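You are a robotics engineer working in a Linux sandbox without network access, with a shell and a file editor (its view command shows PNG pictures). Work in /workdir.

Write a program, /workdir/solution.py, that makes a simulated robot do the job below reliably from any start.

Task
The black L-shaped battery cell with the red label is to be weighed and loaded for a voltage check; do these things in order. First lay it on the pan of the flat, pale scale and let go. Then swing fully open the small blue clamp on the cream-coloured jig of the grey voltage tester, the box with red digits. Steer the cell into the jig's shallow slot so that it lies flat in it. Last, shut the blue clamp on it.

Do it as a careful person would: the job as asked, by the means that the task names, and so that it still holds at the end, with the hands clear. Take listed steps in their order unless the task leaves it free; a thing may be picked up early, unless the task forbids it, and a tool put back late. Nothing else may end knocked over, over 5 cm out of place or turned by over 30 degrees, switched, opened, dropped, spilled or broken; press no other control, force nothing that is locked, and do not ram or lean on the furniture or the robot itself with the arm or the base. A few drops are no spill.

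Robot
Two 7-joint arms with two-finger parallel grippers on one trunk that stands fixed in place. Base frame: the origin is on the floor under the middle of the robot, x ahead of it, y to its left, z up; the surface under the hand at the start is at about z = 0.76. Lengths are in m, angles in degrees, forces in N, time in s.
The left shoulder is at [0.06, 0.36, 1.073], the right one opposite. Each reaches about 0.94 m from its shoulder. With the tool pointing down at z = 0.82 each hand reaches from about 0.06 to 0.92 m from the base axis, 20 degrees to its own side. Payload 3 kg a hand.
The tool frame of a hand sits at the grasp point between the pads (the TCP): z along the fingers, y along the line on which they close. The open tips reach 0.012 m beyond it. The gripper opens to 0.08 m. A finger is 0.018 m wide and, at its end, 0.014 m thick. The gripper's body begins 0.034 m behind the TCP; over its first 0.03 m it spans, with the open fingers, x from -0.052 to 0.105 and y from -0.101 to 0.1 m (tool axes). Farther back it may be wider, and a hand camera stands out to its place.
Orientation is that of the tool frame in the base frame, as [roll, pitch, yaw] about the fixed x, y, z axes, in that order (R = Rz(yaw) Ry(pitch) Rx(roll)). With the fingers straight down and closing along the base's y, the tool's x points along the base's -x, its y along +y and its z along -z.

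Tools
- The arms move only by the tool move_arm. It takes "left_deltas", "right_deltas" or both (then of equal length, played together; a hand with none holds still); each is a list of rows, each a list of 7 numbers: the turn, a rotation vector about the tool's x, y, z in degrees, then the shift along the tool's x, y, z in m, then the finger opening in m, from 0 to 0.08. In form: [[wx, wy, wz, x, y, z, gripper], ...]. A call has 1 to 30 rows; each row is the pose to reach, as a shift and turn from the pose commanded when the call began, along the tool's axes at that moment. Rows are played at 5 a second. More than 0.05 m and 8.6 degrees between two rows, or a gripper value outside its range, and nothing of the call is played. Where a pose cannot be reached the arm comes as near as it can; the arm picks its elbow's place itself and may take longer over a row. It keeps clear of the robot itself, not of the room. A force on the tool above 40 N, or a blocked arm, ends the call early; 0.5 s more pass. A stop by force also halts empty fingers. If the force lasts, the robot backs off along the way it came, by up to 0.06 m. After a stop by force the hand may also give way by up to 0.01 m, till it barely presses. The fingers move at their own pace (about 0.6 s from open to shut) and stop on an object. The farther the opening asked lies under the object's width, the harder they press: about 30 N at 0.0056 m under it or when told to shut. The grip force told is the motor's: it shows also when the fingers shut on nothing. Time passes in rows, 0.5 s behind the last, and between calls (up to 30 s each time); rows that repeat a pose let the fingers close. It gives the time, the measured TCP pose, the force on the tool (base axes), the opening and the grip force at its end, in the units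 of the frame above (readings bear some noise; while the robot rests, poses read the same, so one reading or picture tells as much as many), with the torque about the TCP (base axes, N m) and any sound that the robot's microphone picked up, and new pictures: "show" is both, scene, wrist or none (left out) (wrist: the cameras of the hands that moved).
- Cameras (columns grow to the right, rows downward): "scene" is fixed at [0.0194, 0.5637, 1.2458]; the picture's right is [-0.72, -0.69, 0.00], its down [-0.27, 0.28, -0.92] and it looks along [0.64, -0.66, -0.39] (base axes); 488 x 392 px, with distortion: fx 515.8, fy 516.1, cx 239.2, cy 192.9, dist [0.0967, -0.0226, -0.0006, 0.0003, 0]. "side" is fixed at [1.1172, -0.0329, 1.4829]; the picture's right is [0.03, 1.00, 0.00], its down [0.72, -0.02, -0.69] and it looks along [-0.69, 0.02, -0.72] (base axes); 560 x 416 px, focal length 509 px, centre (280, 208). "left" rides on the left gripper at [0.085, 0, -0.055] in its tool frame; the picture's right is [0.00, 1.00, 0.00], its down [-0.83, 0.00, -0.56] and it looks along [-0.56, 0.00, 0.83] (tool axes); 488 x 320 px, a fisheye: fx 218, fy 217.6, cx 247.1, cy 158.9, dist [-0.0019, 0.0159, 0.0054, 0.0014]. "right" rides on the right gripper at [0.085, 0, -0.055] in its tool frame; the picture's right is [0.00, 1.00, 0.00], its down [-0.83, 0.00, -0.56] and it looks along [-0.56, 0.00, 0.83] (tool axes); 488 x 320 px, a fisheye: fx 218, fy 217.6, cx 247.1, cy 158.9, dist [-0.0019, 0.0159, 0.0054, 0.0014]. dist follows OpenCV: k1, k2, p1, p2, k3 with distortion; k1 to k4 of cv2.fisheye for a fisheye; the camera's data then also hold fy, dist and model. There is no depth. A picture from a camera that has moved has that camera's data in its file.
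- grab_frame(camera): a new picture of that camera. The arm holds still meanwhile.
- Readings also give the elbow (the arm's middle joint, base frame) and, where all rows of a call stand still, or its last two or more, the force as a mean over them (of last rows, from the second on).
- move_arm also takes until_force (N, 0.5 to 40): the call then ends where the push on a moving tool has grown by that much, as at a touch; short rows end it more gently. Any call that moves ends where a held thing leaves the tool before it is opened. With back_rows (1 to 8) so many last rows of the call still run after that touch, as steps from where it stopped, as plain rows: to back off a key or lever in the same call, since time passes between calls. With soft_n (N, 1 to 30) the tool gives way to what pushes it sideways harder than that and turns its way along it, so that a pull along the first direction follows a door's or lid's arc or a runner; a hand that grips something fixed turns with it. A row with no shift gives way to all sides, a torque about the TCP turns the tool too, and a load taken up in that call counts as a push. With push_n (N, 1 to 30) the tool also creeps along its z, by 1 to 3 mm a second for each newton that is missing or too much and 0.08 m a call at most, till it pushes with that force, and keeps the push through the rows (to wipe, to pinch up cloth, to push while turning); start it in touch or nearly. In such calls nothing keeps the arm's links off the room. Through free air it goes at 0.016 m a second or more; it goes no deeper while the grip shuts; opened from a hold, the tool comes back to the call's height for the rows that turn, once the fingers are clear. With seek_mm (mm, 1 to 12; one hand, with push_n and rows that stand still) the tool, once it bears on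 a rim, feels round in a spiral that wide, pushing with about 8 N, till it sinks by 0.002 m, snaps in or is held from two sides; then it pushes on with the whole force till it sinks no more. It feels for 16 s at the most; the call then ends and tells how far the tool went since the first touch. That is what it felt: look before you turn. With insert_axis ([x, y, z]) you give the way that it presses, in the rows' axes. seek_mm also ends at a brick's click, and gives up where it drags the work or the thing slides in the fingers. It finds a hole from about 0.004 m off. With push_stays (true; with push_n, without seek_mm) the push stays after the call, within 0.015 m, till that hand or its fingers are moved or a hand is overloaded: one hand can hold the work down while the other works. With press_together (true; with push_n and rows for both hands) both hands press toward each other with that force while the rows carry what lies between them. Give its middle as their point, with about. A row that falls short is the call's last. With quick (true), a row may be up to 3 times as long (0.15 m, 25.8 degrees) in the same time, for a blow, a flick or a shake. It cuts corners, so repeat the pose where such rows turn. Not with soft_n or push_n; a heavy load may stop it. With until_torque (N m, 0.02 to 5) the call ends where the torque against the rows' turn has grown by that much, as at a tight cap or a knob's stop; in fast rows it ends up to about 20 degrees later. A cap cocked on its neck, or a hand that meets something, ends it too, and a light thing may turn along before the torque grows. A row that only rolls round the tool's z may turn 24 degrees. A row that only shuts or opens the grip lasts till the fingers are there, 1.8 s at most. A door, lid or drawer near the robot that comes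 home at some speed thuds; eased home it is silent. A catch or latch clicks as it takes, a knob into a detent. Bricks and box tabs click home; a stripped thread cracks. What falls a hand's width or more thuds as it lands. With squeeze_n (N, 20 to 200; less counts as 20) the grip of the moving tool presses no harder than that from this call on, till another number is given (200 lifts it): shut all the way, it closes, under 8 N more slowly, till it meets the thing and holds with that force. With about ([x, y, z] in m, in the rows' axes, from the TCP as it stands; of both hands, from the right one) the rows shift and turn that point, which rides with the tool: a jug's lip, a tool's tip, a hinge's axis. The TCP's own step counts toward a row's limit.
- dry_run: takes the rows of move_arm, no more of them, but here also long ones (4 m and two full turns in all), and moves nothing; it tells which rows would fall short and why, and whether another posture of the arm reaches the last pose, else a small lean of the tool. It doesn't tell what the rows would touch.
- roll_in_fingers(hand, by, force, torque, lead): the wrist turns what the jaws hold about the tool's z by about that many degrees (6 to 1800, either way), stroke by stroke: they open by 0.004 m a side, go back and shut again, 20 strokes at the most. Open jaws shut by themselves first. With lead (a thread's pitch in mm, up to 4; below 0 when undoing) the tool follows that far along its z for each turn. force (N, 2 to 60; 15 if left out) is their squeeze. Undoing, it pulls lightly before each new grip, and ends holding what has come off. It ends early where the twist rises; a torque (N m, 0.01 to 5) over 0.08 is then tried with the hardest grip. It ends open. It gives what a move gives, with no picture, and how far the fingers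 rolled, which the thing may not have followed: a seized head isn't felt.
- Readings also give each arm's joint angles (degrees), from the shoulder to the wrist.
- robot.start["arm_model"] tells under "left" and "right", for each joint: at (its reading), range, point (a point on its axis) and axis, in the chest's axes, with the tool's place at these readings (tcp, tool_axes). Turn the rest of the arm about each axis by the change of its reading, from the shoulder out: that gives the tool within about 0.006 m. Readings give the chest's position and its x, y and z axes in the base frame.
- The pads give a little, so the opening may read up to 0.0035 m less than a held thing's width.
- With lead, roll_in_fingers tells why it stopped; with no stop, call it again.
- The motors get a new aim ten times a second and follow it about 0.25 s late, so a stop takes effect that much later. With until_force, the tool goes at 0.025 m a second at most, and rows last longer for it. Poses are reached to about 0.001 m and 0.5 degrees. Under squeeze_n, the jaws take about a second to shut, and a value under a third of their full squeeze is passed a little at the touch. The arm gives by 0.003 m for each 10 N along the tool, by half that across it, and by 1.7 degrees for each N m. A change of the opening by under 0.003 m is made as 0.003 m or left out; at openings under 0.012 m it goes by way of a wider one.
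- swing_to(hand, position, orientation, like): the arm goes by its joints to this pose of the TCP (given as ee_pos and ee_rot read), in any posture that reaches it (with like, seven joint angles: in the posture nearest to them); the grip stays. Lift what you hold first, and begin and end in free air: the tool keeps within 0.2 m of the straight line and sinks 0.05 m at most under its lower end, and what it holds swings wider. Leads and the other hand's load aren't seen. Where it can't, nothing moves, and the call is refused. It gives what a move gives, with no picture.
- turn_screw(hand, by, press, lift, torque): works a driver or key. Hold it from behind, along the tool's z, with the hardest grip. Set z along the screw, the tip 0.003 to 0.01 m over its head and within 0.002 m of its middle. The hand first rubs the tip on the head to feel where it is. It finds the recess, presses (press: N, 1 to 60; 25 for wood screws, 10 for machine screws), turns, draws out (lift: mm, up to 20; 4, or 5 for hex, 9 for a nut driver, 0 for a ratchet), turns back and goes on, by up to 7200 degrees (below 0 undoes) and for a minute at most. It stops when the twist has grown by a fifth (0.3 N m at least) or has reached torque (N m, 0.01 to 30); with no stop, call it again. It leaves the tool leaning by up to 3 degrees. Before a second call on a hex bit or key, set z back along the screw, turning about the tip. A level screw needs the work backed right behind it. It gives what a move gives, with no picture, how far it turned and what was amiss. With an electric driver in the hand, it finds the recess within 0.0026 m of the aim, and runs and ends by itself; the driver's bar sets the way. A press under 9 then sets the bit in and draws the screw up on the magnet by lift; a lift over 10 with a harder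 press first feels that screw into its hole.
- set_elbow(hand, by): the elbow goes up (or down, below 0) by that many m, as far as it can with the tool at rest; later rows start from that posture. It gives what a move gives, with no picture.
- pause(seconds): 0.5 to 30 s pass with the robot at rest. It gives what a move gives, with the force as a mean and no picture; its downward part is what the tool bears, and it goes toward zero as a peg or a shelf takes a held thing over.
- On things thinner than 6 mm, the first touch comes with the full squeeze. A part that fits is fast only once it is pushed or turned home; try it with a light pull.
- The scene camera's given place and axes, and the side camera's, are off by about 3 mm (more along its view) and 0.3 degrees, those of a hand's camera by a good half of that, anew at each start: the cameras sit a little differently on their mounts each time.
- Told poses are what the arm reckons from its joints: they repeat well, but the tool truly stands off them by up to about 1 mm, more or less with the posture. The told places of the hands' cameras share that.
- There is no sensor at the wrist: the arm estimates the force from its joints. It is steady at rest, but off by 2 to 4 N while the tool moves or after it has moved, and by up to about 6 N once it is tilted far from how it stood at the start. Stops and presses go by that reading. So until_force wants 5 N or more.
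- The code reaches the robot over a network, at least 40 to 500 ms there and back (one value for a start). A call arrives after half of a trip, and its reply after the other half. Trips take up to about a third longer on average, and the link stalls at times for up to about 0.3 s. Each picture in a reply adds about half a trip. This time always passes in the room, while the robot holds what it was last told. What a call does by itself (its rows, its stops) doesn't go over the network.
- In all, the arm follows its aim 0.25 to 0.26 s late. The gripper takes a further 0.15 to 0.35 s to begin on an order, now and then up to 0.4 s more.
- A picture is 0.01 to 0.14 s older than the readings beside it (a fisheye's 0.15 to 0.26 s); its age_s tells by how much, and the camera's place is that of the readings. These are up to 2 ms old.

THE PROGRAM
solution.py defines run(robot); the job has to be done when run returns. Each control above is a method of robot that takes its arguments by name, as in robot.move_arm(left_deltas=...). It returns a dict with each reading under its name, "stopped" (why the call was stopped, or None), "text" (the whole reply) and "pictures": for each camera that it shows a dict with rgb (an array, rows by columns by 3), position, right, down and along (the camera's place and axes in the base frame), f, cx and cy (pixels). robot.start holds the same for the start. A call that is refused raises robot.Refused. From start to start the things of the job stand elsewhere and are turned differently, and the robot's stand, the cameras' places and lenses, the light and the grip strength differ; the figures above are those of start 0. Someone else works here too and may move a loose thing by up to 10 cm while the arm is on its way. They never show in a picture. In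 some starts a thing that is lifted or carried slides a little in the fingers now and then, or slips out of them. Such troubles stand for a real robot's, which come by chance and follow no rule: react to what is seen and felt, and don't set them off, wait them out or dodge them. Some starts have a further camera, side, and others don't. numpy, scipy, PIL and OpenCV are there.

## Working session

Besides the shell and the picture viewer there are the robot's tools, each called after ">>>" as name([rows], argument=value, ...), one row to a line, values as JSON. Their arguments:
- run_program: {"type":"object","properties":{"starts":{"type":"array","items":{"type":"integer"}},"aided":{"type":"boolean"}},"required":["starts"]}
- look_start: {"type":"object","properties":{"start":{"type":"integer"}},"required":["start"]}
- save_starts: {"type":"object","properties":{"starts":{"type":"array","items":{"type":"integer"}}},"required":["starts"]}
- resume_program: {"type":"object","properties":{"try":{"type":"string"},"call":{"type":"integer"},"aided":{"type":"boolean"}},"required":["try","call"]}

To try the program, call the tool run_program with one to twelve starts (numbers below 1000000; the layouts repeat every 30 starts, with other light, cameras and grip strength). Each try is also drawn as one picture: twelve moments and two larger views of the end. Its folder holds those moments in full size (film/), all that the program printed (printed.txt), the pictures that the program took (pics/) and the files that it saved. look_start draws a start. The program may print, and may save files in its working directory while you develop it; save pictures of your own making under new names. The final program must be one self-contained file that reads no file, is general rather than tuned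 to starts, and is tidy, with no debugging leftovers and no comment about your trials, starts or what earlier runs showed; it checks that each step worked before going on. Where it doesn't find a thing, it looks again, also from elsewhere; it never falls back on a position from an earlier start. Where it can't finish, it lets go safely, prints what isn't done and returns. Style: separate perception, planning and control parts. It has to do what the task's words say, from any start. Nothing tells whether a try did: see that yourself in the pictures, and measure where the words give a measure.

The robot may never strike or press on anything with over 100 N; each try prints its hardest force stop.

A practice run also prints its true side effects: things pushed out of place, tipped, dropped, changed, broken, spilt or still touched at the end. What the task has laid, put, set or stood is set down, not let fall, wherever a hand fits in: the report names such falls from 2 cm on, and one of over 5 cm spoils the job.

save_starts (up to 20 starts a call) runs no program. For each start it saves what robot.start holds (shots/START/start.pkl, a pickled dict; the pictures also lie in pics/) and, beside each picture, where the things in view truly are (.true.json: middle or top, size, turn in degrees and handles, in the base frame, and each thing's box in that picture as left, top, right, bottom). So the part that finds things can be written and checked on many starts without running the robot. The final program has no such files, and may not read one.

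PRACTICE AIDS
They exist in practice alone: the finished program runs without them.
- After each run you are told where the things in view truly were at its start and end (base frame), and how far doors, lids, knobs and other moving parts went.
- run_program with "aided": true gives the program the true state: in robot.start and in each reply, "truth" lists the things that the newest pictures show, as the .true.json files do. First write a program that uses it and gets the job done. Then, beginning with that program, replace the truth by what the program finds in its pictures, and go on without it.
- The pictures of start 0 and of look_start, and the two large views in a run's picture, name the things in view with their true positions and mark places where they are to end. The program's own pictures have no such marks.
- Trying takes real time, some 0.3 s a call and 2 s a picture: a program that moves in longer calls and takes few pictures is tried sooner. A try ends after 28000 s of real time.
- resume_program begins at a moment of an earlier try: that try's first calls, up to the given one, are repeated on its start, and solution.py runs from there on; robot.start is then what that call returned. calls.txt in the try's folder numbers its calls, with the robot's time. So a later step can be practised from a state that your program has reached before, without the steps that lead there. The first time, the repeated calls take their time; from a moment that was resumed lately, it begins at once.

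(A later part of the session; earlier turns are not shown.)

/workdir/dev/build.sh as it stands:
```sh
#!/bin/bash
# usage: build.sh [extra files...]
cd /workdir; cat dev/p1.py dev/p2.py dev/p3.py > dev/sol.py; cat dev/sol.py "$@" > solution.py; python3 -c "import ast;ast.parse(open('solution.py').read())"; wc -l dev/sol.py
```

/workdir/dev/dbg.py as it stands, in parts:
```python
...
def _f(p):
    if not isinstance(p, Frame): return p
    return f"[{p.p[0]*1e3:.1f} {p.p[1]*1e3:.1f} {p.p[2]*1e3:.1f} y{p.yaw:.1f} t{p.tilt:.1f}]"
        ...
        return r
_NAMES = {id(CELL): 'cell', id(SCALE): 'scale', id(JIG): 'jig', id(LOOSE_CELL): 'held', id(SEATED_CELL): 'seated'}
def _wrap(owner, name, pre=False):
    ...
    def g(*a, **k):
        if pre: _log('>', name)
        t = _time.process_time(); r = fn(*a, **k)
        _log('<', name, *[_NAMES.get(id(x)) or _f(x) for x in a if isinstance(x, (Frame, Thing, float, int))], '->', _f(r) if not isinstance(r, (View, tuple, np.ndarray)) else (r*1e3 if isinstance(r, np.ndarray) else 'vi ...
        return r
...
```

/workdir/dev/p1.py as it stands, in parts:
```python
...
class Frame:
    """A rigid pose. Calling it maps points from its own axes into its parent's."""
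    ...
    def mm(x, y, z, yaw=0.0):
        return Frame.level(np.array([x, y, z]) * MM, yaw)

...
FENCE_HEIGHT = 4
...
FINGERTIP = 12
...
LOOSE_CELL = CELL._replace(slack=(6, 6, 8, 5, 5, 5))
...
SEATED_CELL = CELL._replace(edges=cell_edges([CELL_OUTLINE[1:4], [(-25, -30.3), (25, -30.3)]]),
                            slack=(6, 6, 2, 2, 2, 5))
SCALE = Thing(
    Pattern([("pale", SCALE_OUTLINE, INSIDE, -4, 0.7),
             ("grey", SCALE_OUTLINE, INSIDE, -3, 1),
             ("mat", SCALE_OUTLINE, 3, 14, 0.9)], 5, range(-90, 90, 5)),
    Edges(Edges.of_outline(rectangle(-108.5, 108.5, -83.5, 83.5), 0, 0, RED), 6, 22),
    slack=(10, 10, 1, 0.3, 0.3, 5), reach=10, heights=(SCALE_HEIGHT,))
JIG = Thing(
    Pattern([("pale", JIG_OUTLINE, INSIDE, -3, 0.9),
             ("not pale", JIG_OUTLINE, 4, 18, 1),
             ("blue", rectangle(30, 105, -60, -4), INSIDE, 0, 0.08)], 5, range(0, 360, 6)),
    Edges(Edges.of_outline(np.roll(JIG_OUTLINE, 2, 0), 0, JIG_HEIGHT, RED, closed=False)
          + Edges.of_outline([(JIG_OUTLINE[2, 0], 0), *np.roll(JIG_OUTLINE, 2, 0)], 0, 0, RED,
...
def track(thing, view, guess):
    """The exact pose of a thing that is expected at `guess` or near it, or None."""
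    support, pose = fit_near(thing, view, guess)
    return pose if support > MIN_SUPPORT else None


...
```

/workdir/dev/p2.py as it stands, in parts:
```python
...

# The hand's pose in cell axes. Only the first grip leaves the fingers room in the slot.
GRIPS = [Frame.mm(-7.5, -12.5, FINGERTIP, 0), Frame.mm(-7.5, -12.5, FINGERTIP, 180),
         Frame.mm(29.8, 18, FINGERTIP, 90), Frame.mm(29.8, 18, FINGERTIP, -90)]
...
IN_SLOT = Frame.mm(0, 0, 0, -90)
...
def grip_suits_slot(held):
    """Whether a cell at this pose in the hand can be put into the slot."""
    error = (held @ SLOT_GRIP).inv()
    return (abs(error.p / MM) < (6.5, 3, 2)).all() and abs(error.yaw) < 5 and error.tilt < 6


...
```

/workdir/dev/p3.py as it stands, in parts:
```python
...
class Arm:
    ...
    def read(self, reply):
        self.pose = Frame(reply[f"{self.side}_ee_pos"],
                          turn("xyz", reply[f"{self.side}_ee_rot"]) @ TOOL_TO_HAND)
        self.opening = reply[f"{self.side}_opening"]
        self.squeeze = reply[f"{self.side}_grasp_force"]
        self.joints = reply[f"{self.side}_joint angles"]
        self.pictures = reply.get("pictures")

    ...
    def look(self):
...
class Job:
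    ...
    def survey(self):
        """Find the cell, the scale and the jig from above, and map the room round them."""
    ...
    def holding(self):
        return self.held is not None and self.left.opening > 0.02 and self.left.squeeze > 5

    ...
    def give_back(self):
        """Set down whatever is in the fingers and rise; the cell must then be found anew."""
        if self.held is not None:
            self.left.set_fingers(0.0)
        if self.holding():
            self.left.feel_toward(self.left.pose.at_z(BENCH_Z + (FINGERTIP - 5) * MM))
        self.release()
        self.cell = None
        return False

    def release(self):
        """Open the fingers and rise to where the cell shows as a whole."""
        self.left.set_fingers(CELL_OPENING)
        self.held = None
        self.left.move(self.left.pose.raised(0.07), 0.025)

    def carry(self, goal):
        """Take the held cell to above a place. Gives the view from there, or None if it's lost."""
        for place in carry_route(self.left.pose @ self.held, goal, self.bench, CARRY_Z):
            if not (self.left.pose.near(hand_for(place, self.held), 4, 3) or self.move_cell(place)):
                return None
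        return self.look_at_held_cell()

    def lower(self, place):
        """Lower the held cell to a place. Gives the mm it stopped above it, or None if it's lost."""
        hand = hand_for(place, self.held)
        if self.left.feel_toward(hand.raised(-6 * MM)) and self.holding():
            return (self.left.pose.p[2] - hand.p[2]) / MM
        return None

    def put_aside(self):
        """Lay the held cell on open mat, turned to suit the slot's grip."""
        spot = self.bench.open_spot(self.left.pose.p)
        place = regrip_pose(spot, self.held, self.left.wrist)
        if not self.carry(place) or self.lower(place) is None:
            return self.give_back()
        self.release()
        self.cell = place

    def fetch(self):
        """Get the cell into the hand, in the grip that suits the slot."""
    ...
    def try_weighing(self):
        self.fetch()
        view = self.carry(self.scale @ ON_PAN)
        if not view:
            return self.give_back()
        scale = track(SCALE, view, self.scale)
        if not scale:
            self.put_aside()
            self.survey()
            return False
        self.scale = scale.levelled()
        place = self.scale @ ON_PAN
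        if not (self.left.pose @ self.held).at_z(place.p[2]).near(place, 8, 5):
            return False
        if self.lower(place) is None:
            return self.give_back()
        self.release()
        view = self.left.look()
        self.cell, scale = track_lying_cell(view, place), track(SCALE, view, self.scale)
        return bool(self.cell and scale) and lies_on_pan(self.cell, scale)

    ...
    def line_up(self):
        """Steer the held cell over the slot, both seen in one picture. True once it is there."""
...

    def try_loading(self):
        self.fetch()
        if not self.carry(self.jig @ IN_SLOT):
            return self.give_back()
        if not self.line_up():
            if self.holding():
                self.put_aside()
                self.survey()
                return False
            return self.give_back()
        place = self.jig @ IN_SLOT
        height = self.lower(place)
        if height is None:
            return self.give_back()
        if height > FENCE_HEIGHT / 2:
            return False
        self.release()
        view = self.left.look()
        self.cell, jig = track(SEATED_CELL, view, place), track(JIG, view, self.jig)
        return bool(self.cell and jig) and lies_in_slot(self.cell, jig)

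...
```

```bash
cd /workdir; cp dev/p2.py dev/p2_bak.py; cp dev/p3.py dev/p3_bak.py; cp dev/p1.py dev/p1_bak.py; python3 - <<'EOF'
import re
def sub(path, a, b):
    s=open(path).read(); assert s.count(a)==1, (path, a, s.count(a)); open(path,'w').write(s.replace(a,b))
sub('dev/p2.py', '''# The hand's pose in cell axes. Only the first grip leaves the fingers room in the slot.
GRIPS = [Frame.mm(-7.5, -12.5, FINGERTIP, 0), Frame.mm(-7.5, -12.5, FINGERTIP, 180),''',
'''# The hand's pose in cell axes. Only the first grip suits the slot: it puts the fingers in the
# gap between the fences and the hand's body beside the open clamp.
GRIPS = [Frame.mm(-9.5, -12.5, FINGERTIP, 0), Frame.mm(-9.5, -12.5, FINGERTIP, 180),''')
sub('dev/p2.py', '(6.5, 3, 2)', '(3.5, 3, 2)')
sub('dev/p3.py', '''        self.release()
        self.cell = place

''', '''        self.release()
        self.cell, self.grip_failures = place, [0] * len(GRIPS)
        return True

    def start_over(self):
        """Lay the cell aside and survey the bench anew, or let go if the cell is lost."""
        if not self.holding():
            self.give_back()
        elif self.put_aside():
            self.survey()
        return False

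''')
sub('dev/p3.py', '''        """Lay the held cell on open mat, turned to suit the slot's grip."""''', '''        """Lay the held cell on open mat, turned to suit the slot's grip. False if it's lost."""''')
sub('dev/p3.py', '''        if not view:
            return self.give_back()
        scale = track(SCALE, view, self.scale)
        if not scale:
            self.put_aside()
            self.survey()
            return False
''', '''        scale = view and track(SCALE, view, self.scale)
        if not scale:
            return self.start_over()
''')
sub('dev/p3.py', '''    def try_loading(self):
        self.fetch()
        if not self.carry(self.jig @ IN_SLOT):
            return self.give_back()
        if not self.line_up():
            if self.holding():
                self.put_aside()
                self.survey()
                return False
            return self.give_back()
        place = self.jig @ IN_SLOT
        height = self.lower(place)
        if height is None:
            return self.give_back()
        if height > FENCE_HEIGHT / 2:
            return False
        self.release()
        view = self.left.look()
        self.cell, jig = track(SEATED_CELL, view, place), track(JIG, view, self.jig)
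''', '''    def lower_into_slot(self):
        """Line the held cell up and lower it. True once it has gone down between the fences."""
        for _ in range(3):
            if not (self.carry(self.jig @ IN_SLOT) and self.line_up()):
                return False
            height = self.lower(self.jig @ IN_SLOT)
            if height is not None and height < FENCE_HEIGHT / 2:
                return True
        return False

    def try_loading(self):
        self.fetch()
        if not self.lower_into_slot():
            return self.start_over()
        self.release()
        view = self.left.look()
        self.cell, jig = track(SEATED_CELL, view, self.jig @ IN_SLOT), track(JIG, view, self.jig)
''')
sub('dev/dbg.py', "id(LOOSE_CELL): 'held'", "id(LOOSE_CELL): 'loose'")
sub('dev/dbg.py', "_NAMES.get(id(x)) or _f(x)", "_NAMES.get(id(x)) or ('held' if isinstance(x, Thing) else _f(x))")
EOF
dev/build.sh dev/dbg.py; awk 'length>100{print FILENAME": "FNR": "length}' dev/p1.py dev/p2.py dev/p3.py
```

```text
1106 dev/sol.py
dev/p1.py: 312: 101
dev/p1.py: 494: 102
dev/p2.py: 182: 103
dev/p3.py: 230: 101
dev/p3.py: 362: 105
```

>>> run_program(starts=[19,20,21,22,24,25,26,27,28], aided=true)

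```text
start 19: the program ran to its end; ended at 191 s after 95 calls; force stops 0; side effects: none; picture: runs/015_start19/film.png
truly, at the start (base frame, m): red-flagged battery cell middle [0.426, -0.109, 0.762], turned -101.0 degrees; small steel-top scale pan top [0.668, 0.175, 0.778], turned -90.0 degrees; blue tester clamp middle [0.648, -0.211, 0.796], turned to -0.0 degrees (shut 0.0, open 62.0); tester jig top [0.6, -0.18, 0.778], turned -90.0 degrees; gauge zero key middle [0.569, 0.0, 0.921], slid to -0.0 (shut 0.0, open 0.002); battery cell middle [0.474, -0.573, 0.862], turned -89.0 degrees; cell tabs middle [0.512, -0.603, 0.863], turned to 17.4 degrees (shut 0.0, open 20.0); orange gauge lifter middle [0.588, 0.025, 0.828], slid to -0.0 (shut 0.0, open 0.02); cell tabs middle [0.413, -0.605, 0.863], turned to 17.4 degrees (shut 0.0, open 20.0); battery cell middle [0.375, -0.575, 0.862], turned -88.0 degrees; small steel-top scale tare button middle [0.564, 0.12, 0.779], slid to -0.0 (shut 0.0, open 0.002); cell tray middle [0.376, -0.637, 0.861], turned -89.0 degrees; thickness gauge middle [0.625, 0.0, 0.855], turned -90.0 degrees; cell tray middle [0.376, -0.637, 0.852], turned -89.0 degrees; cell tray middle [0.376, -0.637, 0.842], turned -89.0 degrees; cell tabs middle [0.314, -0.607, 0.863], turned to 17.4 degrees (shut 0.0, open 20.0)
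truly, at the end (base frame, m): red-flagged battery cell middle [0.6, -0.179, 0.78], turned -90.0 degrees; small steel-top scale pan top [0.668, 0.175, 0.778], turned -90.0 degrees; blue tester clamp middle [0.648, -0.211, 0.796], turned to 0.8 degrees (shut 0.0, open 62.0); tester jig top [0.6, -0.18, 0.778], turned -90.0 degrees; battery cell middle [0.375, -0.575, 0.862], turned -88.0 degrees; battery cell middle [0.474, -0.573, 0.862], turned -89.0 degrees; cell tabs middle [0.413, -0.605, 0.863], turned to 17.4 degrees (shut 0.0, open 20.0); cell tabs middle [0.314, -0.607, 0.863], turned to 17.4 degrees (shut 0.0, open 20.0); battery cell middle [0.277, -0.577, 0.862], turned -88.0 degrees; cell tray middle [0.376, -0.637, 0.861], turned -89.0 degrees; cell tray middle [0.376, -0.637, 0.852], turned -89.0 degrees; cell tabs middle [0.512, -0.603, 0.863], turned to 17.4 degrees (shut 0.0, open 20.0); cell tray middle [0.376, -0.637, 0.842], turned -89.0 degrees; cell tray middle [0.376, -0.637, 0.833], turned -89.0 degrees; cell tray middle [0.376, -0.637, 0.823], turned -89.0 degrees; cell tray middle [0.376, -0.637, 0.814], turned -89.0 degrees
truly, parts that move: blue tester clamp turns from 0 (shut) to 62 (open) degrees: -0 at the start, -0 to 62 on the way, 0.8 at the end; gauge zero key slides from 0 (shut) to 2 (open) mm: -0 at the start, -0 to -0 on the way, -0 at the end; cell tabs turns from 0 (shut) to 20 (open) degrees: 17.4 at the start, 17.4 to 17.4 on the way, 17.4 at the end; orange gauge lifter slides from 0 (shut) to 20 (open) mm: -0 at the start, -0 to -0 on the way, -0 at the end; cell tabs turns from 0 (shut) to 20 (open) degrees: 17.4 at the start, 17.4 to 17.4 on the way, 17.4 at the end; small steel-top scale tare button slides from 0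 (shut) to 2 (open) mm: -0 at the start, -0 to -0 on the way, -0 at the end; cell tabs turns from 0 (shut) to 20 (open) degrees: 17.4 at the start, 17.4 to 17.4 on the way, 17.4 at the end; cell tabs turns from 0 (shut) to 20 (open) degrees: -0 at the start, -0.5 to 0.2 on the way, -0.1 at the end
Done: find the cell, the scale and the jig
Done: lay the cell on the scale
Done: open the clamp
Done: lay the cell in the slot
Done: shut the clamp on the cell

start 20: the program ran to its end; ended at 208 s after 106 calls; force stops 0; side effects: none; picture: runs/015_start20/film.png
truly, at the start (base frame, m): red-flagged battery cell middle [0.432, 0.176, 0.762], turned 52.0 degrees; small steel-top scale pan top [0.718, 0.275, 0.778], turned -90.0 degrees; blue tester clamp middle [0.698, -0.111, 0.796], turned to -0.0 degrees (shut 0.0, open 62.0); tester jig top [0.65, -0.08, 0.778], turned -90.0 degrees; gauge zero key middle [0.62, 0.1, 0.921], slid to -0.0 (shut 0.0, open 0.002); cell tabs middle [0.422, 0.223, 0.762], turned to -0.0 degrees (shut 0.0, open 20.0); small steel-top scale tare button middle [0.614, 0.22, 0.779], slid to -0.0 (shut 0.0, open 0.002); orange gauge lifter middle [0.638, 0.125, 0.828], slid to -0.0 (shut 0.0, open 0.02); small steel-top scale middle [0.7, 0.275, 0.769], turned -90.0 degrees; thickness gauge middle [0.675, 0.1, 0.855], turned -90.0 degrees; battery cell middle [0.524, -0.473, 0.862], turned -89.0 degrees; tester power switch middle [0.737, -0.028, 0.801], turned to 22.0 degrees (shut -22.0, open 22.0); battery cell middle [0.425, -0.475, 0.862], turned -88.0 degrees; cell tabs middle [0.562, -0.503, 0.863], turned to 17.4 degrees (shut 0.0, open 20.0); cell tabs middle [0.463, -0.505, 0.863], turned to 17.4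 degrees (shut 0.0, open 20.0); cell tabs middle [0.364, -0.507, 0.863], turned to 17.4 degrees (shut 0.0, open 20.0)
truly, at the end (base frame, m): red-flagged battery cell middle [0.65, -0.08, 0.78], turned -90.0 degrees; small steel-top scale pan top [0.718, 0.275, 0.778], turned -90.0 degrees; blue tester clamp middle [0.698, -0.111, 0.796], turned to 0.8 degrees (shut 0.0, open 62.0); tester jig top [0.65, -0.08, 0.778], turned -90.0 degrees; battery cell middle [0.425, -0.475, 0.862], turned -88.0 degrees; cell tabs middle [0.364, -0.507, 0.863], turned to 17.4 degrees (shut 0.0, open 20.0); battery cell middle [0.326, -0.478, 0.862], turned -89.0 degrees; cell tabs middle [0.463, -0.505, 0.863], turned to 17.4 degrees (shut 0.0, open 20.0); cell tray middle [0.426, -0.537, 0.861], turned -89.0 degrees; battery cell middle [0.524, -0.473, 0.862], turned -89.0 degrees; battery cell middle [0.329, -0.601, 0.862], turned -89.0 degrees; cell tabs middle [0.367, -0.631, 0.863], turned to 12.7 degrees (shut 0.0, open 20.0); cell tabs middle [0.562, -0.503, 0.863], turned to 17.4 degrees (shut 0.0, open 20.0); cell tray middle [0.426, -0.537, 0.804], turned -89.0 degrees; battery cell middle [0.527, -0.597, 0.862], turned -89.0 degrees; cell tray middle [0.426, -0.537, 0.795], turned -89.0 degrees
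truly, parts that move: blue tester clamp turns from 0 (shut) to 62 (open) degrees: -0 at the start, -0 to 62 on the way, 0.8 at the end; gauge zero key slides from 0 (shut) to 2 (open) mm: -0 at the start, -0 to -0 on the way, -0 at the end; cell tabs turns from 0 (shut) to 20 (open) degrees: -0 at the start, -0 to -0 on the way, -0 at the end; small steel-top scale tare button slides from 0 (shut) to 2 (open) mm: -0 at the start, -0 to -0 on the way, -0 at the end; orange gauge lifter slides from 0 (shut) to 20 (open) mm: -0 at the start, -0 to -0 on the way, -0 at the end; tester power switch turns from -22 (shut) to 22 (open) degrees: 22 at the start, 22 to 22 on the way, 22 at the end; cell tabs turns from 0 (shut) to 20 (open) degrees: 17.4 at the start, 17.4 to 17.4 on the way, 17.4 at the end; cell tabs turns from 0 (shut) to 20 (open) degrees: 17.4 at the start, 17.4 to 17.4 on the way, 17.4 at the end
Done: find the cell, the scale and the jig
Done: lay the cell on the scale
Done: open the clamp
Done: lay the cell in the slot
Done: shut the clamp on the cell

start 21: the program ran to its end; ended at 187 s after 89 calls; force stops 0; side effects: none; picture: runs/015_start21/film.png
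truly, at the start (base frame, m): red-flagged battery cell middle [0.402, 0.091, 0.762], turned -69.0 degrees; small steel-top scale pan top [0.718, 0.225, 0.778], turned -90.0 degrees; blue tester clamp middle [0.698, -0.161, 0.796], turned to -0.0 degrees (shut 0.0, open 62.0); tester jig top [0.65, -0.13, 0.778], turned -90.0 degrees; gauge zero key middle [0.619, 0.05, 0.921], slid to -0.0 (shut 0.0, open 0.002); small steel-top scale tare button middle [0.614, 0.17, 0.779], slid to -0.0 (shut 0.0, open 0.002); orange gauge lifter middle [0.638, 0.075, 0.828], slid to -0.0 (shut 0.0, open 0.02); small steel-top scale middle [0.7, 0.225, 0.769], turned -90.0 degrees; thickness gauge middle [0.675, 0.05, 0.855], turned -90.0 degrees; battery cell middle [0.524, -0.523, 0.862], turned -89.0 degrees; cell tabs middle [0.562, -0.553, 0.863], turned to 17.4 degrees (shut 0.0, open 20.0); cell tabs middle [0.448, 0.076, 0.762], turned to -0.0 degrees (shut 0.0, open 20.0); battery cell middle [0.425, -0.525, 0.862], turned -88.0 degrees; cell tabs middle [0.463, -0.555, 0.863], turned to 17.4 degrees (shut 0.0, open 20.0); cell tray middle [0.426, -0.587, 0.861], turned -89.0 degrees; cell tabs middle [0.364, -0.557, 0.863], turned to 17.4 degrees (shut 0.0, open 20.0)
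truly, at the end (base frame, m): red-flagged battery cell middle [0.651, -0.13, 0.78], turned -90.0 degrees; small steel-top scale pan top [0.718, 0.225, 0.778], turned -90.0 degrees; blue tester clamp middle [0.698, -0.161, 0.796], turned to 0.8 degrees (shut 0.0, open 62.0); tester jig top [0.65, -0.13, 0.778], turned -90.0 degrees; battery cell middle [0.425, -0.525, 0.862], turned -88.0 degrees; battery cell middle [0.327, -0.527, 0.862], turned -88.0 degrees; cell tabs middle [0.364, -0.557, 0.863], turned to 17.4 degrees (shut 0.0, open 20.0); cell tabs middle [0.463, -0.555, 0.863], turned to 17.4 degrees (shut 0.0, open 20.0); cell tray middle [0.426, -0.587, 0.861], turned -89.0 degrees; cell tray middle [0.426, -0.587, 0.852], turned -89.0 degrees; battery cell middle [0.524, -0.523, 0.862], turned -89.0 degrees; cell tray middle [0.426, -0.587, 0.842], turned -89.0 degrees; cell tray middle [0.426, -0.587, 0.833], turned -89.0 degrees; cell tray middle [0.426, -0.587, 0.823], turned -89.0 degrees; cell tabs middle [0.562, -0.553, 0.863], turned to 17.4 degrees (shut 0.0, open 20.0); cell tray middle [0.426, -0.587, 0.814], turned -89.0 degrees
truly, parts that move: blue tester clamp turns from 0 (shut) to 62 (open) degrees: -0 at the start, -0 to 62 on the way, 0.8 at the end; gauge zero key slides from 0 (shut) to 2 (open) mm: -0 at the start, -0 to -0 on the way, -0 at the end; small steel-top scale tare button slides from 0 (shut) to 2 (open) mm: -0 at the start, -0 to -0 on the way, -0 at the end; orange gauge lifter slides from 0 (shut) to 20 (open) mm: -0 at the start, -0 to -0 on the way, -0 at the end; cell tabs turns from 0 (shut) to 20 (open) degrees: 17.4 at the start, 17.4 to 17.4 on the way, 17.4 at the end; cell tabs turns from 0 (shut) to 20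 (open) degrees: -0 at the start, -0 to -0 on the way, -0 at the end; cell tabs turns from 0 (shut) to 20 (open) degrees: 17.4 at the start, 17.4 to 17.4 on the way, 17.4 at the end; cell tabs turns from 0 (shut) to 20 (open) degrees: 17.4 at the start, 17.4 to 17.4 on the way, 17.4 at the end
Done: find the cell, the scale and the jig
Done: lay the cell on the scale
Done: open the clamp
Done: lay the cell in the slot
Done: shut the clamp on the cell

start 22: the program ran to its end; ended at 205 s after 91 calls; force stops 0; side effects: none; picture: runs/015_start22/film.png
truly, at the start (base frame, m): red-flagged battery cell middle [0.381, 0.052, 0.762], turned -56.0 degrees; small steel-top scale pan top [0.718, 0.175, 0.778], turned -90.0 degrees; blue tester clamp middle [0.698, -0.211, 0.796], turned to -0.0 degrees (shut 0.0, open 62.0); tester jig top [0.65, -0.18, 0.778], turned -90.0 degrees; gauge zero key middle [0.619, 0.0, 0.921], slid to -0.0 (shut 0.0, open 0.002); orange gauge lifter middle [0.638, 0.025, 0.828], slid to -0.0 (shut 0.0, open 0.02); small steel-top scale tare button middle [0.614, 0.12, 0.779], slid to -0.0 (shut 0.0, open 0.002); thickness gauge middle [0.675, 0.0, 0.855], turned -90.0 degrees; small steel-top scale middle [0.7, 0.175, 0.769], turned -90.0 degrees; battery cell middle [0.425, -0.575, 0.862], turned -88.0 degrees; battery cell middle [0.524, -0.573, 0.862], turned -89.0 degrees; cell tabs middle [0.463, -0.605, 0.863], turned to 17.4 degrees (shut 0.0, open 20.0); battery cell middle [0.326, -0.578, 0.862], turned -89.0 degrees; cell tabs middle [0.429, 0.047, 0.762], turned to -0.0 degrees (shut 0.0, open 20.0); cell tabs middle [0.364, -0.607, 0.863], turned to 17.4 degrees (shut 0.0, open 20.0); cell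 tabs middle [0.562, -0.603, 0.863], turned to 17.4 degrees (shut 0.0, open 20.0)
truly, at the end (base frame, m): red-flagged battery cell middle [0.649, -0.18, 0.78], turned -90.0 degrees; small steel-top scale pan top [0.718, 0.175, 0.778], turned -90.0 degrees; blue tester clamp middle [0.698, -0.211, 0.796], turned to 0.8 degrees (shut 0.0, open 62.0); tester jig top [0.65, -0.18, 0.778], turned -90.0 degrees; battery cell middle [0.425, -0.575, 0.862], turned -88.0 degrees; battery cell middle [0.326, -0.578, 0.862], turned -89.0 degrees; cell tabs middle [0.364, -0.607, 0.863], turned to 17.4 degrees (shut 0.0, open 20.0); cell tabs middle [0.463, -0.605, 0.863], turned to 17.4 degrees (shut 0.0, open 20.0); battery cell middle [0.524, -0.573, 0.862], turned -89.0 degrees; cell tray middle [0.426, -0.637, 0.861], turned -89.0 degrees; cell tray middle [0.426, -0.637, 0.852], turned -89.0 degrees; cell tray middle [0.426, -0.637, 0.842], turned -89.0 degrees; cell tray middle [0.426, -0.637, 0.833], turned -89.0 degrees; cell tray middle [0.426, -0.637, 0.823], turned -89.0 degrees; cell tabs middle [0.562, -0.603, 0.863], turned to 17.4 degrees (shut 0.0, open 20.0); cell tray middle [0.426, -0.637, 0.814], turned -89.0 degrees
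truly, parts that move: blue tester clamp turns from 0 (shut) to 62 (open) degrees: -0 at the start, -0 to 62 on the way, 0.8 at the end; gauge zero key slides from 0 (shut) to 2 (open) mm: -0 at the start, -0 to -0 on the way, -0 at the end; orange gauge lifter slides from 0 (shut) to 20 (open) mm: -0 at the start, -0 to -0 on the way, -0 at the end; small steel-top scale tare button slides from 0 (shut) to 2 (open) mm: -0 at the start, -0 to -0 on the way, -0 at the end; cell tabs turns from 0 (shut) to 20 (open) degrees: 17.4 at the start, 17.4 to 17.4 on the way, 17.4 at the end; cell tabs turns from 0 (shut) to 20 (open) degrees: -0 at the start, -0.1 to -0 on the way, -0.1 at the end; cell tabs turns from 0 (shut) to 20 (open) degrees: 17.4 at the start, 17.4 to 17.4 on the way, 17.4 at the end; cell tabs turns from 0 (shut) to 20 (open) degrees: 17.4 at the start, 17.4 to 17.4 on the way, 17.4 at the end
Done: find the cell, the scale and the jig
Done: lay the cell on the scale
Done: open the clamp
Done: lay the cell in the slot
Done: shut the clamp on the cell

start 24: the program ran to its end; ended at 210 s after 93 calls; force stops 0; side effects: none; picture: runs/015_start24/film.png
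truly, at the start (base frame, m): red-flagged battery cell middle [0.484, 0.151, 0.762], turned -139.0 degrees; small steel-top scale pan top [0.718, 0.175, 0.778], turned -90.0 degrees; blue tester clamp middle [0.698, -0.211, 0.796], turned to -0.0 degrees (shut 0.0, open 62.0); tester jig top [0.65, -0.18, 0.778], turned -90.0 degrees; gauge zero key middle [0.619, 0.0, 0.921], slid to -0.0 (shut 0.0, open 0.002); orange gauge lifter middle [0.638, 0.025, 0.828], slid to -0.0 (shut 0.0, open 0.02); small steel-top scale tare button middle [0.614, 0.12, 0.779], slid to -0.0 (shut 0.0, open 0.002); cell tabs middle [0.486, 0.103, 0.762], turned to -0.0 degrees (shut 0.0, open 20.0); thickness gauge middle [0.675, 0.0, 0.855], turned -90.0 degrees; small steel-top scale middle [0.7, 0.175, 0.769], turned -90.0 degrees; battery cell middle [0.524, -0.573, 0.862], turned -89.0 degrees; battery cell middle [0.425, -0.575, 0.862], turned -88.0 degrees; cell tabs middle [0.463, -0.605, 0.863], turned to 17.4 degrees (shut 0.0, open 20.0); cell tabs middle [0.562, -0.603, 0.863], turned to 17.4 degrees (shut 0.0, open 20.0); battery cell middle [0.327, -0.577, 0.862], turned -88.0 degrees; cell tabs middle [0.364, -0.607, 0.863], turned to 17.4 degrees (shut 0.0, open 20.0)
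truly, at the end (base frame, m): red-flagged battery cell middle [0.651, -0.18, 0.78], turned -90.0 degrees; small steel-top scale pan top [0.718, 0.175, 0.778], turned -90.0 degrees; blue tester clamp middle [0.698, -0.211, 0.796], turned to 0.8 degrees (shut 0.0, open 62.0); tester jig top [0.65, -0.18, 0.778], turned -90.0 degrees; battery cell middle [0.425, -0.575, 0.862], turned -88.0 degrees; battery cell middle [0.327, -0.577, 0.862], turned -88.0 degrees; cell tabs middle [0.364, -0.607, 0.863], turned to 17.4 degrees (shut 0.0, open 20.0); cell tabs middle [0.463, -0.605, 0.863], turned to 17.4 degrees (shut 0.0, open 20.0); battery cell middle [0.524, -0.573, 0.862], turned -89.0 degrees; cell tray middle [0.426, -0.637, 0.861], turned -89.0 degrees; cell tray middle [0.426, -0.637, 0.852], turned -89.0 degrees; cell tray middle [0.426, -0.637, 0.842], turned -89.0 degrees; cell tray middle [0.426, -0.637, 0.833], turned -89.0 degrees; cell tray middle [0.426, -0.637, 0.823], turned -89.0 degrees; cell tabs middle [0.562, -0.603, 0.863], turned to 17.4 degrees (shut 0.0, open 20.0); cell tray middle [0.426, -0.637, 0.814], turned -89.0 degrees
truly, parts that move: blue tester clamp turns from 0 (shut) to 62 (open) degrees: -0 at the start, -0 to 62 on the way, 0.8 at the end; gauge zero key slides from 0 (shut) to 2 (open) mm: -0 at the start, -0 to -0 on the way, -0 at the end; orange gauge lifter slides from 0 (shut) to 20 (open) mm: -0 at the start, -0 to -0 on the way, -0 at the end; small steel-top scale tare button slides from 0 (shut) to 2 (open) mm: -0 at the start, -0 to -0 on the way, -0 at the end; cell tabs turns from 0 (shut) to 20 (open) degrees: -0 at the start, -0 to -0 on the way, -0 at the end; cell tabs turns from 0 (shut) to 20 (open)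 degrees: 17.4 at the start, 17.4 to 17.4 on the way, 17.4 at the end; cell tabs turns from 0 (shut) to 20 (open) degrees: 17.4 at the start, 17.4 to 17.4 on the way, 17.4 at the end; cell tabs turns from 0 (shut) to 20 (open) degrees: 17.4 at the start, 17.4 to 17.4 on the way, 17.4 at the end
Done: find the cell, the scale and the jig
Done: lay the cell on the scale
Done: open the clamp
Done: lay the cell in the slot
Done: shut the clamp on the cell

start 25: the program ran to its end; ended at 247 s after 109 calls; force stops 0; side effects: none; picture: runs/015_start25/film.png
truly, at the start (base frame, m): red-flagged battery cell middle [0.514, 0.266, 0.762], turned -125.0 degrees; small steel-top scale pan top [0.718, 0.225, 0.778], turned -90.0 degrees; blue tester clamp middle [0.698, -0.161, 0.796], turned to -0.0 degrees (shut 0.0, open 62.0); tester jig top [0.65, -0.13, 0.778], turned -90.0 degrees; gauge zero key middle [0.62, 0.05, 0.921], slid to -0.0 (shut 0.0, open 0.002); orange gauge lifter middle [0.638, 0.075, 0.828], slid to -0.0 (shut 0.0, open 0.02); small steel-top scale tare button middle [0.614, 0.17, 0.779], slid to -0.0 (shut 0.0, open 0.002); thickness gauge middle [0.675, 0.05, 0.855], turned -90.0 degrees; cell tabs middle [0.527, 0.219, 0.762], turned to -0.0 degrees (shut 0.0, open 20.0); small steel-top scale middle [0.7, 0.225, 0.769], turned -90.0 degrees; battery cell middle [0.524, -0.523, 0.862], turned -89.0 degrees; battery cell middle [0.425, -0.525, 0.862], turned -88.0 degrees; cell tabs middle [0.463, -0.555, 0.863], turned to 17.4 degrees (shut 0.0, open 20.0); cell tabs middle [0.562, -0.553, 0.863], turned to 17.4 degrees (shut 0.0, open 20.0); tester power switch middle [0.737, -0.078, 0.801], turned to 22.0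 degrees (shut -22.0, open 22.0); cell tabs middle [0.364, -0.557, 0.863], turned to 17.4 degrees (shut 0.0, open 20.0)
truly, at the end (base frame, m): red-flagged battery cell middle [0.65, -0.13, 0.78], turned -90.0 degrees; small steel-top scale pan top [0.718, 0.225, 0.778], turned -90.0 degrees; blue tester clamp middle [0.698, -0.161, 0.796], turned to 0.8 degrees (shut 0.0, open 62.0); tester jig top [0.65, -0.13, 0.778], turned -90.0 degrees; battery cell middle [0.425, -0.525, 0.862], turned -88.0 degrees; battery cell middle [0.326, -0.528, 0.862], turned -89.0 degrees; cell tabs middle [0.364, -0.557, 0.863], turned to 17.4 degrees (shut 0.0, open 20.0); cell tabs middle [0.463, -0.555, 0.863], turned to 17.4 degrees (shut 0.0, open 20.0); cell tray middle [0.426, -0.587, 0.861], turned -89.0 degrees; cell tray middle [0.426, -0.587, 0.852], turned -89.0 degrees; battery cell middle [0.524, -0.523, 0.862], turned -89.0 degrees; cell tray middle [0.426, -0.587, 0.842], turned -89.0 degrees; cell tray middle [0.426, -0.587, 0.833], turned -89.0 degrees; cell tray middle [0.426, -0.587, 0.823], turned -89.0 degrees; cell tabs middle [0.562, -0.553, 0.863], turned to 17.4 degrees (shut 0.0, open 20.0); cell tray middle [0.426, -0.587, 0.814], turned -89.0 degrees
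truly, parts that move: blue tester clamp turns from 0 (shut) to 62 (open) degrees: -0 at the start, -0 to 62 on the way, 0.8 at the end; gauge zero key slides from 0 (shut) to 2 (open) mm: -0 at the start, -0 to -0 on the way, -0 at the end; orange gauge lifter slides from 0 (shut) to 20 (open) mm: -0 at the start, -0 to -0 on the way, -0 at the end; small steel-top scale tare button slides from 0 (shut) to 2 (open) mm: -0 at the start, -0 to -0 on the way, -0 at the end; cell tabs turns from 0 (shut) to 20 (open) degrees: -0 at the start, -0 to -0 on the way, -0 at the end; cell tabs turns from 0 (shut) to 20 (open) degrees: 17.4 at the start, 17.4 to 17.4 on the way, 17.4 at the end; cell tabs turns from 0 (shut) to 20 (open) degrees: 17.4 at the start, 17.4 to 17.4 on the way, 17.4 at the end; tester power switch turns from -22 (shut) to 22 (open) degrees: 22 at the start, 22 to 22 on the way, 22 at the end
Done: find the cell, the scale and the jig
Done: lay the cell on the scale
Done: open the clamp
Done: lay the cell in the slot
Done: shut the clamp on the cell

start 26: the program ran to its end; ended at 252 s after 114 calls; force stops 0; side effects: none; picture: runs/015_start26/film.png
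truly, at the start (base frame, m): red-flagged battery cell middle [0.429, -0.064, 0.762], turned -45.0 degrees; small steel-top scale pan top [0.718, 0.225, 0.778], turned -90.0 degrees; blue tester clamp middle [0.698, -0.161, 0.796], turned to -0.0 degrees (shut 0.0, open 62.0); tester jig top [0.65, -0.13, 0.778], turned -90.0 degrees; gauge zero key middle [0.619, 0.05, 0.921], slid to -0.0 (shut 0.0, open 0.002); orange gauge lifter middle [0.638, 0.075, 0.828], slid to -0.0 (shut 0.0, open 0.02); thickness gauge middle [0.675, 0.05, 0.855], turned -90.0 degrees; small steel-top scale tare button middle [0.614, 0.17, 0.779], slid to -0.0 (shut 0.0, open 0.002); small steel-top scale middle [0.7, 0.225, 0.769], turned -90.0 degrees; battery cell middle [0.524, -0.523, 0.862], turned -89.0 degrees; cell tabs middle [0.562, -0.553, 0.863], turned to 17.4 degrees (shut 0.0, open 20.0); battery cell middle [0.425, -0.525, 0.862], turned -88.0 degrees; cell tabs middle [0.463, -0.555, 0.863], turned to 17.4 degrees (shut 0.0, open 20.0); tester power switch middle [0.737, -0.078, 0.801], turned to 22.0 degrees (shut -22.0, open 22.0); cell tray middle [0.426, -0.587, 0.861], turned -89.0 degrees; cell tray middle [0.426, -0.587, 0.852], turned -89.0 degrees
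truly, at the end (base frame, m): red-flagged battery cell middle [0.65, -0.13, 0.78], turned -90.0 degrees; small steel-top scale pan top [0.718, 0.225, 0.778], turned -90.0 degrees; blue tester clamp middle [0.698, -0.161, 0.796], turned to 0.8 degrees (shut 0.0, open 62.0); tester jig top [0.65, -0.13, 0.778], turned -90.0 degrees; battery cell middle [0.425, -0.525, 0.862], turned -88.0 degrees; battery cell middle [0.327, -0.527, 0.862], turned -88.0 degrees; cell tabs middle [0.364, -0.557, 0.863], turned to 17.4 degrees (shut 0.0, open 20.0); cell tabs middle [0.463, -0.555, 0.863], turned to 17.4 degrees (shut 0.0, open 20.0); cell tray middle [0.426, -0.587, 0.861], turned -89.0 degrees; cell tray middle [0.426, -0.587, 0.852], turned -89.0 degrees; battery cell middle [0.524, -0.523, 0.862], turned -89.0 degrees; cell tray middle [0.426, -0.587, 0.842], turned -89.0 degrees; cell tray middle [0.426, -0.587, 0.833], turned -89.0 degrees; cell tray middle [0.426, -0.587, 0.823], turned -89.0 degrees; cell tabs middle [0.562, -0.553, 0.863], turned to 17.4 degrees (shut 0.0, open 20.0); cell tray middle [0.426, -0.587, 0.814], turned -89.0 degrees
truly, parts that move: blue tester clamp turns from 0 (shut) to 62 (open) degrees: -0 at the start, -0 to 62 on the way, 0.8 at the end; gauge zero key slides from 0 (shut) to 2 (open) mm: -0 at the start, -0 to -0 on the way, -0 at the end; orange gauge lifter slides from 0 (shut) to 20 (open) mm: -0 at the start, -0 to -0 on the way, -0 at the end; small steel-top scale tare button slides from 0 (shut) to 2 (open) mm: -0 at the start, -0 to -0 on the way, -0 at the end; cell tabs turns from 0 (shut) to 20 (open) degrees: 17.4 at the start, 17.4 to 17.4 on the way, 17.4 at the end; cell tabs turns from 0 (shut) to 20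 (open) degrees: 17.4 at the start, 17.4 to 17.4 on the way, 17.4 at the end; tester power switch turns from -22 (shut) to 22 (open) degrees: 22 at the start, 22 to 22 on the way, 22 at the end; cell tabs turns from 0 (shut) to 20 (open) degrees: -0 at the start, -1.2 to 1.2 on the way, -0.1 at the end
Done: find the cell, the scale and the jig
Done: lay the cell on the scale
Done: open the clamp
Done: lay the cell in the slot
Done: shut the clamp on the cell

start 27: the program ran to its end; ended at 194 s after 93 calls; force stops 0; side effects: none; picture: runs/015_start27/film.png
truly, at the start (base frame, m): red-flagged battery cell middle [0.424, -0.147, 0.762], turned -74.0 degrees; small steel-top scale pan top [0.718, 0.225, 0.778], turned -90.0 degrees; blue tester clamp middle [0.698, -0.161, 0.796], turned to -0.0 degrees (shut 0.0, open 62.0); tester jig top [0.65, -0.13, 0.778], turned -90.0 degrees; gauge zero key middle [0.619, 0.05, 0.921], slid to -0.0 (shut 0.0, open 0.002); orange gauge lifter middle [0.638, 0.075, 0.828], slid to -0.0 (shut 0.0, open 0.02); battery cell middle [0.524, -0.523, 0.862], turned -89.0 degrees; small steel-top scale tare button middle [0.614, 0.17, 0.779], slid to -0.0 (shut 0.0, open 0.002); small steel-top scale middle [0.7, 0.225, 0.769], turned -90.0 degrees; cell tabs middle [0.562, -0.553, 0.863], turned to 17.4 degrees (shut 0.0, open 20.0); battery cell middle [0.425, -0.525, 0.862], turned -88.0 degrees; thickness gauge middle [0.675, 0.05, 0.855], turned -90.0 degrees; cell tabs middle [0.463, -0.555, 0.863], turned to 17.4 degrees (shut 0.0, open 20.0); cell tray middle [0.426, -0.587, 0.861], turned -89.0 degrees; cell tabs middle [0.364, -0.557, 0.863], turned to 17.4 degrees (shut 0.0, open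 20.0); cell tray middle [0.426, -0.587, 0.852], turned -89.0 degrees
truly, at the end (base frame, m): red-flagged battery cell middle [0.65, -0.13, 0.78], turned -90.0 degrees; small steel-top scale pan top [0.718, 0.225, 0.778], turned -90.0 degrees; blue tester clamp middle [0.698, -0.161, 0.796], turned to 0.8 degrees (shut 0.0, open 62.0); tester jig top [0.65, -0.13, 0.778], turned -90.0 degrees; battery cell middle [0.425, -0.525, 0.862], turned -88.0 degrees; battery cell middle [0.327, -0.527, 0.862], turned -88.0 degrees; cell tabs middle [0.364, -0.557, 0.863], turned to 17.4 degrees (shut 0.0, open 20.0); cell tabs middle [0.463, -0.555, 0.863], turned to 17.4 degrees (shut 0.0, open 20.0); cell tray middle [0.426, -0.587, 0.861], turned -89.0 degrees; cell tray middle [0.426, -0.587, 0.852], turned -89.0 degrees; battery cell middle [0.524, -0.523, 0.862], turned -89.0 degrees; cell tray middle [0.426, -0.587, 0.842], turned -89.0 degrees; cell tray middle [0.426, -0.587, 0.833], turned -89.0 degrees; cell tray middle [0.426, -0.587, 0.823], turned -89.0 degrees; cell tray middle [0.426, -0.587, 0.814], turned -89.0 degrees; battery cell middle [0.33, -0.651, 0.862], turned -89.0 degrees
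truly, parts that move: blue tester clamp turns from 0 (shut) to 62 (open) degrees: -0 at the start, -0 to 62 on the way, 0.8 at the end; gauge zero key slides from 0 (shut) to 2 (open) mm: -0 at the start, -0 to -0 on the way, -0 at the end; orange gauge lifter slides from 0 (shut) to 20 (open) mm: -0 at the start, -0 to -0 on the way, -0 at the end; small steel-top scale tare button slides from 0 (shut) to 2 (open) mm: -0 at the start, -0 to -0 on the way, -0 at the end; cell tabs turns from 0 (shut) to 20 (open) degrees: 17.4 at the start, 17.4 to 17.4 on the way, 17.4 at the end; cell tabs turns from 0 (shut) to 20 (open) degrees: 17.4 at the start, 17.4 to 17.4 on the way, 17.4 at the end; cell tabs turns from 0 (shut) to 20 (open) degrees: 17.4 at the start, 17.4 to 17.4 on the way, 17.4 at the end; cell tabs turns from 0 (shut) to 20 (open) degrees: -0 at the start, -0.4 to 0.2 on the way, -0.1 at the end
Done: find the cell, the scale and the jig
Done: lay the cell on the scale
Done: open the clamp
Done: lay the cell in the slot
Done: shut the clamp on the cell

start 28: the program ran to its end; ended at 353 s after 187 calls; force stops 0; side effects: none; picture: runs/015_start28/film.png
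truly, at the start (base frame, m): red-flagged battery cell middle [0.455, -0.138, 0.762], turned 35.0 degrees; small steel-top scale pan top [0.718, 0.175, 0.778], turned -90.0 degrees; blue tester clamp middle [0.698, -0.211, 0.796], turned to -0.0 degrees (shut 0.0, open 62.0); tester jig top [0.65, -0.18, 0.778], turned -90.0 degrees; gauge zero key middle [0.619, 0.0, 0.921], slid to -0.0 (shut 0.0, open 0.002); orange gauge lifter middle [0.638, 0.025, 0.828], slid to -0.0 (shut 0.0, open 0.02); small steel-top scale tare button middle [0.614, 0.12, 0.779], slid to -0.0 (shut 0.0, open 0.002); thickness gauge middle [0.675, 0.0, 0.855], turned -90.0 degrees; cell tabs middle [0.459, -0.09, 0.762], turned to -0.0 degrees (shut 0.0, open 20.0); small steel-top scale middle [0.7, 0.175, 0.769], turned -90.0 degrees; battery cell middle [0.524, -0.573, 0.862], turned -89.0 degrees; battery cell middle [0.425, -0.575, 0.862], turned -88.0 degrees; cell tabs middle [0.463, -0.605, 0.863], turned to 17.4 degrees (shut 0.0, open 20.0); tester power switch middle [0.737, -0.128, 0.801], turned to 22.0 degrees (shut -22.0, open 22.0); cell tabs middle [0.562, -0.603, 0.863], turned to 17.4 degrees (shut 0.0, open 20.0); battery cell middle [0.327, -0.577, 0.862], turned -88.0 degrees
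truly, at the end (base frame, m): red-flagged battery cell middle [0.408, -0.046, 0.762], turned -95.0 degrees; small steel-top scale pan top [0.718, 0.175, 0.778], turned -90.0 degrees; blue tester clamp middle [0.698, -0.211, 0.796], turned to -0.0 degrees (shut 0.0, open 62.0); tester jig top [0.65, -0.18, 0.778], turned -90.0 degrees; battery cell middle [0.425, -0.575, 0.862], turned -88.0 degrees; battery cell middle [0.327, -0.577, 0.862], turned -88.0 degrees; cell tabs middle [0.364, -0.607, 0.863], turned to 17.4 degrees (shut 0.0, open 20.0); cell tabs middle [0.463, -0.605, 0.863], turned to 17.4 degrees (shut 0.0, open 20.0); battery cell middle [0.524, -0.573, 0.862], turned -89.0 degrees; cell tray middle [0.426, -0.637, 0.861], turned -89.0 degrees; cell tray middle [0.426, -0.637, 0.852], turned -89.0 degrees; cell tray middle [0.426, -0.637, 0.842], turned -89.0 degrees; cell tray middle [0.426, -0.637, 0.833], turned -89.0 degrees; cell tray middle [0.426, -0.637, 0.823], turned -89.0 degrees; cell tabs middle [0.562, -0.603, 0.863], turned to 17.4 degrees (shut 0.0, open 20.0); cell tray middle [0.426, -0.637, 0.814], turned -89.0 degrees
truly, parts that move: blue tester clamp turns from 0 (shut) to 62 (open) degrees: -0 at the start, -0 to -0 on the way, -0 at the end; gauge zero key slides from 0 (shut) to 2 (open) mm: -0 at the start, -0 to -0 on the way, -0 at the end; orange gauge lifter slides from 0 (shut) to 20 (open) mm: -0 at the start, -0 to -0 on the way, -0 at the end; small steel-top scale tare button slides from 0 (shut) to 2 (open) mm: -0 at the start, -0 to -0 on the way, -0 at the end; cell tabs turns from 0 (shut) to 20 (open) degrees: -0 at the start, -0 to -0 on the way, -0 at the end; cell tabs turns from 0 (shut) to 20 (open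) degrees: 17.4 at the start, 17.4 to 17.4 on the way, 17.4 at the end; tester power switch turns from -22 (shut) to 22 (open) degrees: 22 at the start, 22 to 22 on the way, 22 at the end; cell tabs turns from 0 (shut) to 20 (open) degrees: 17.4 at the start, 17.4 to 17.4 on the way, 17.4 at the end
Done: find the cell, the scale and the jig
Stopped: could not get hold of the cell. Not done: lay the cell on the scale; open the clamp; lay the cell in the slot; shut the clamp on the cell
```

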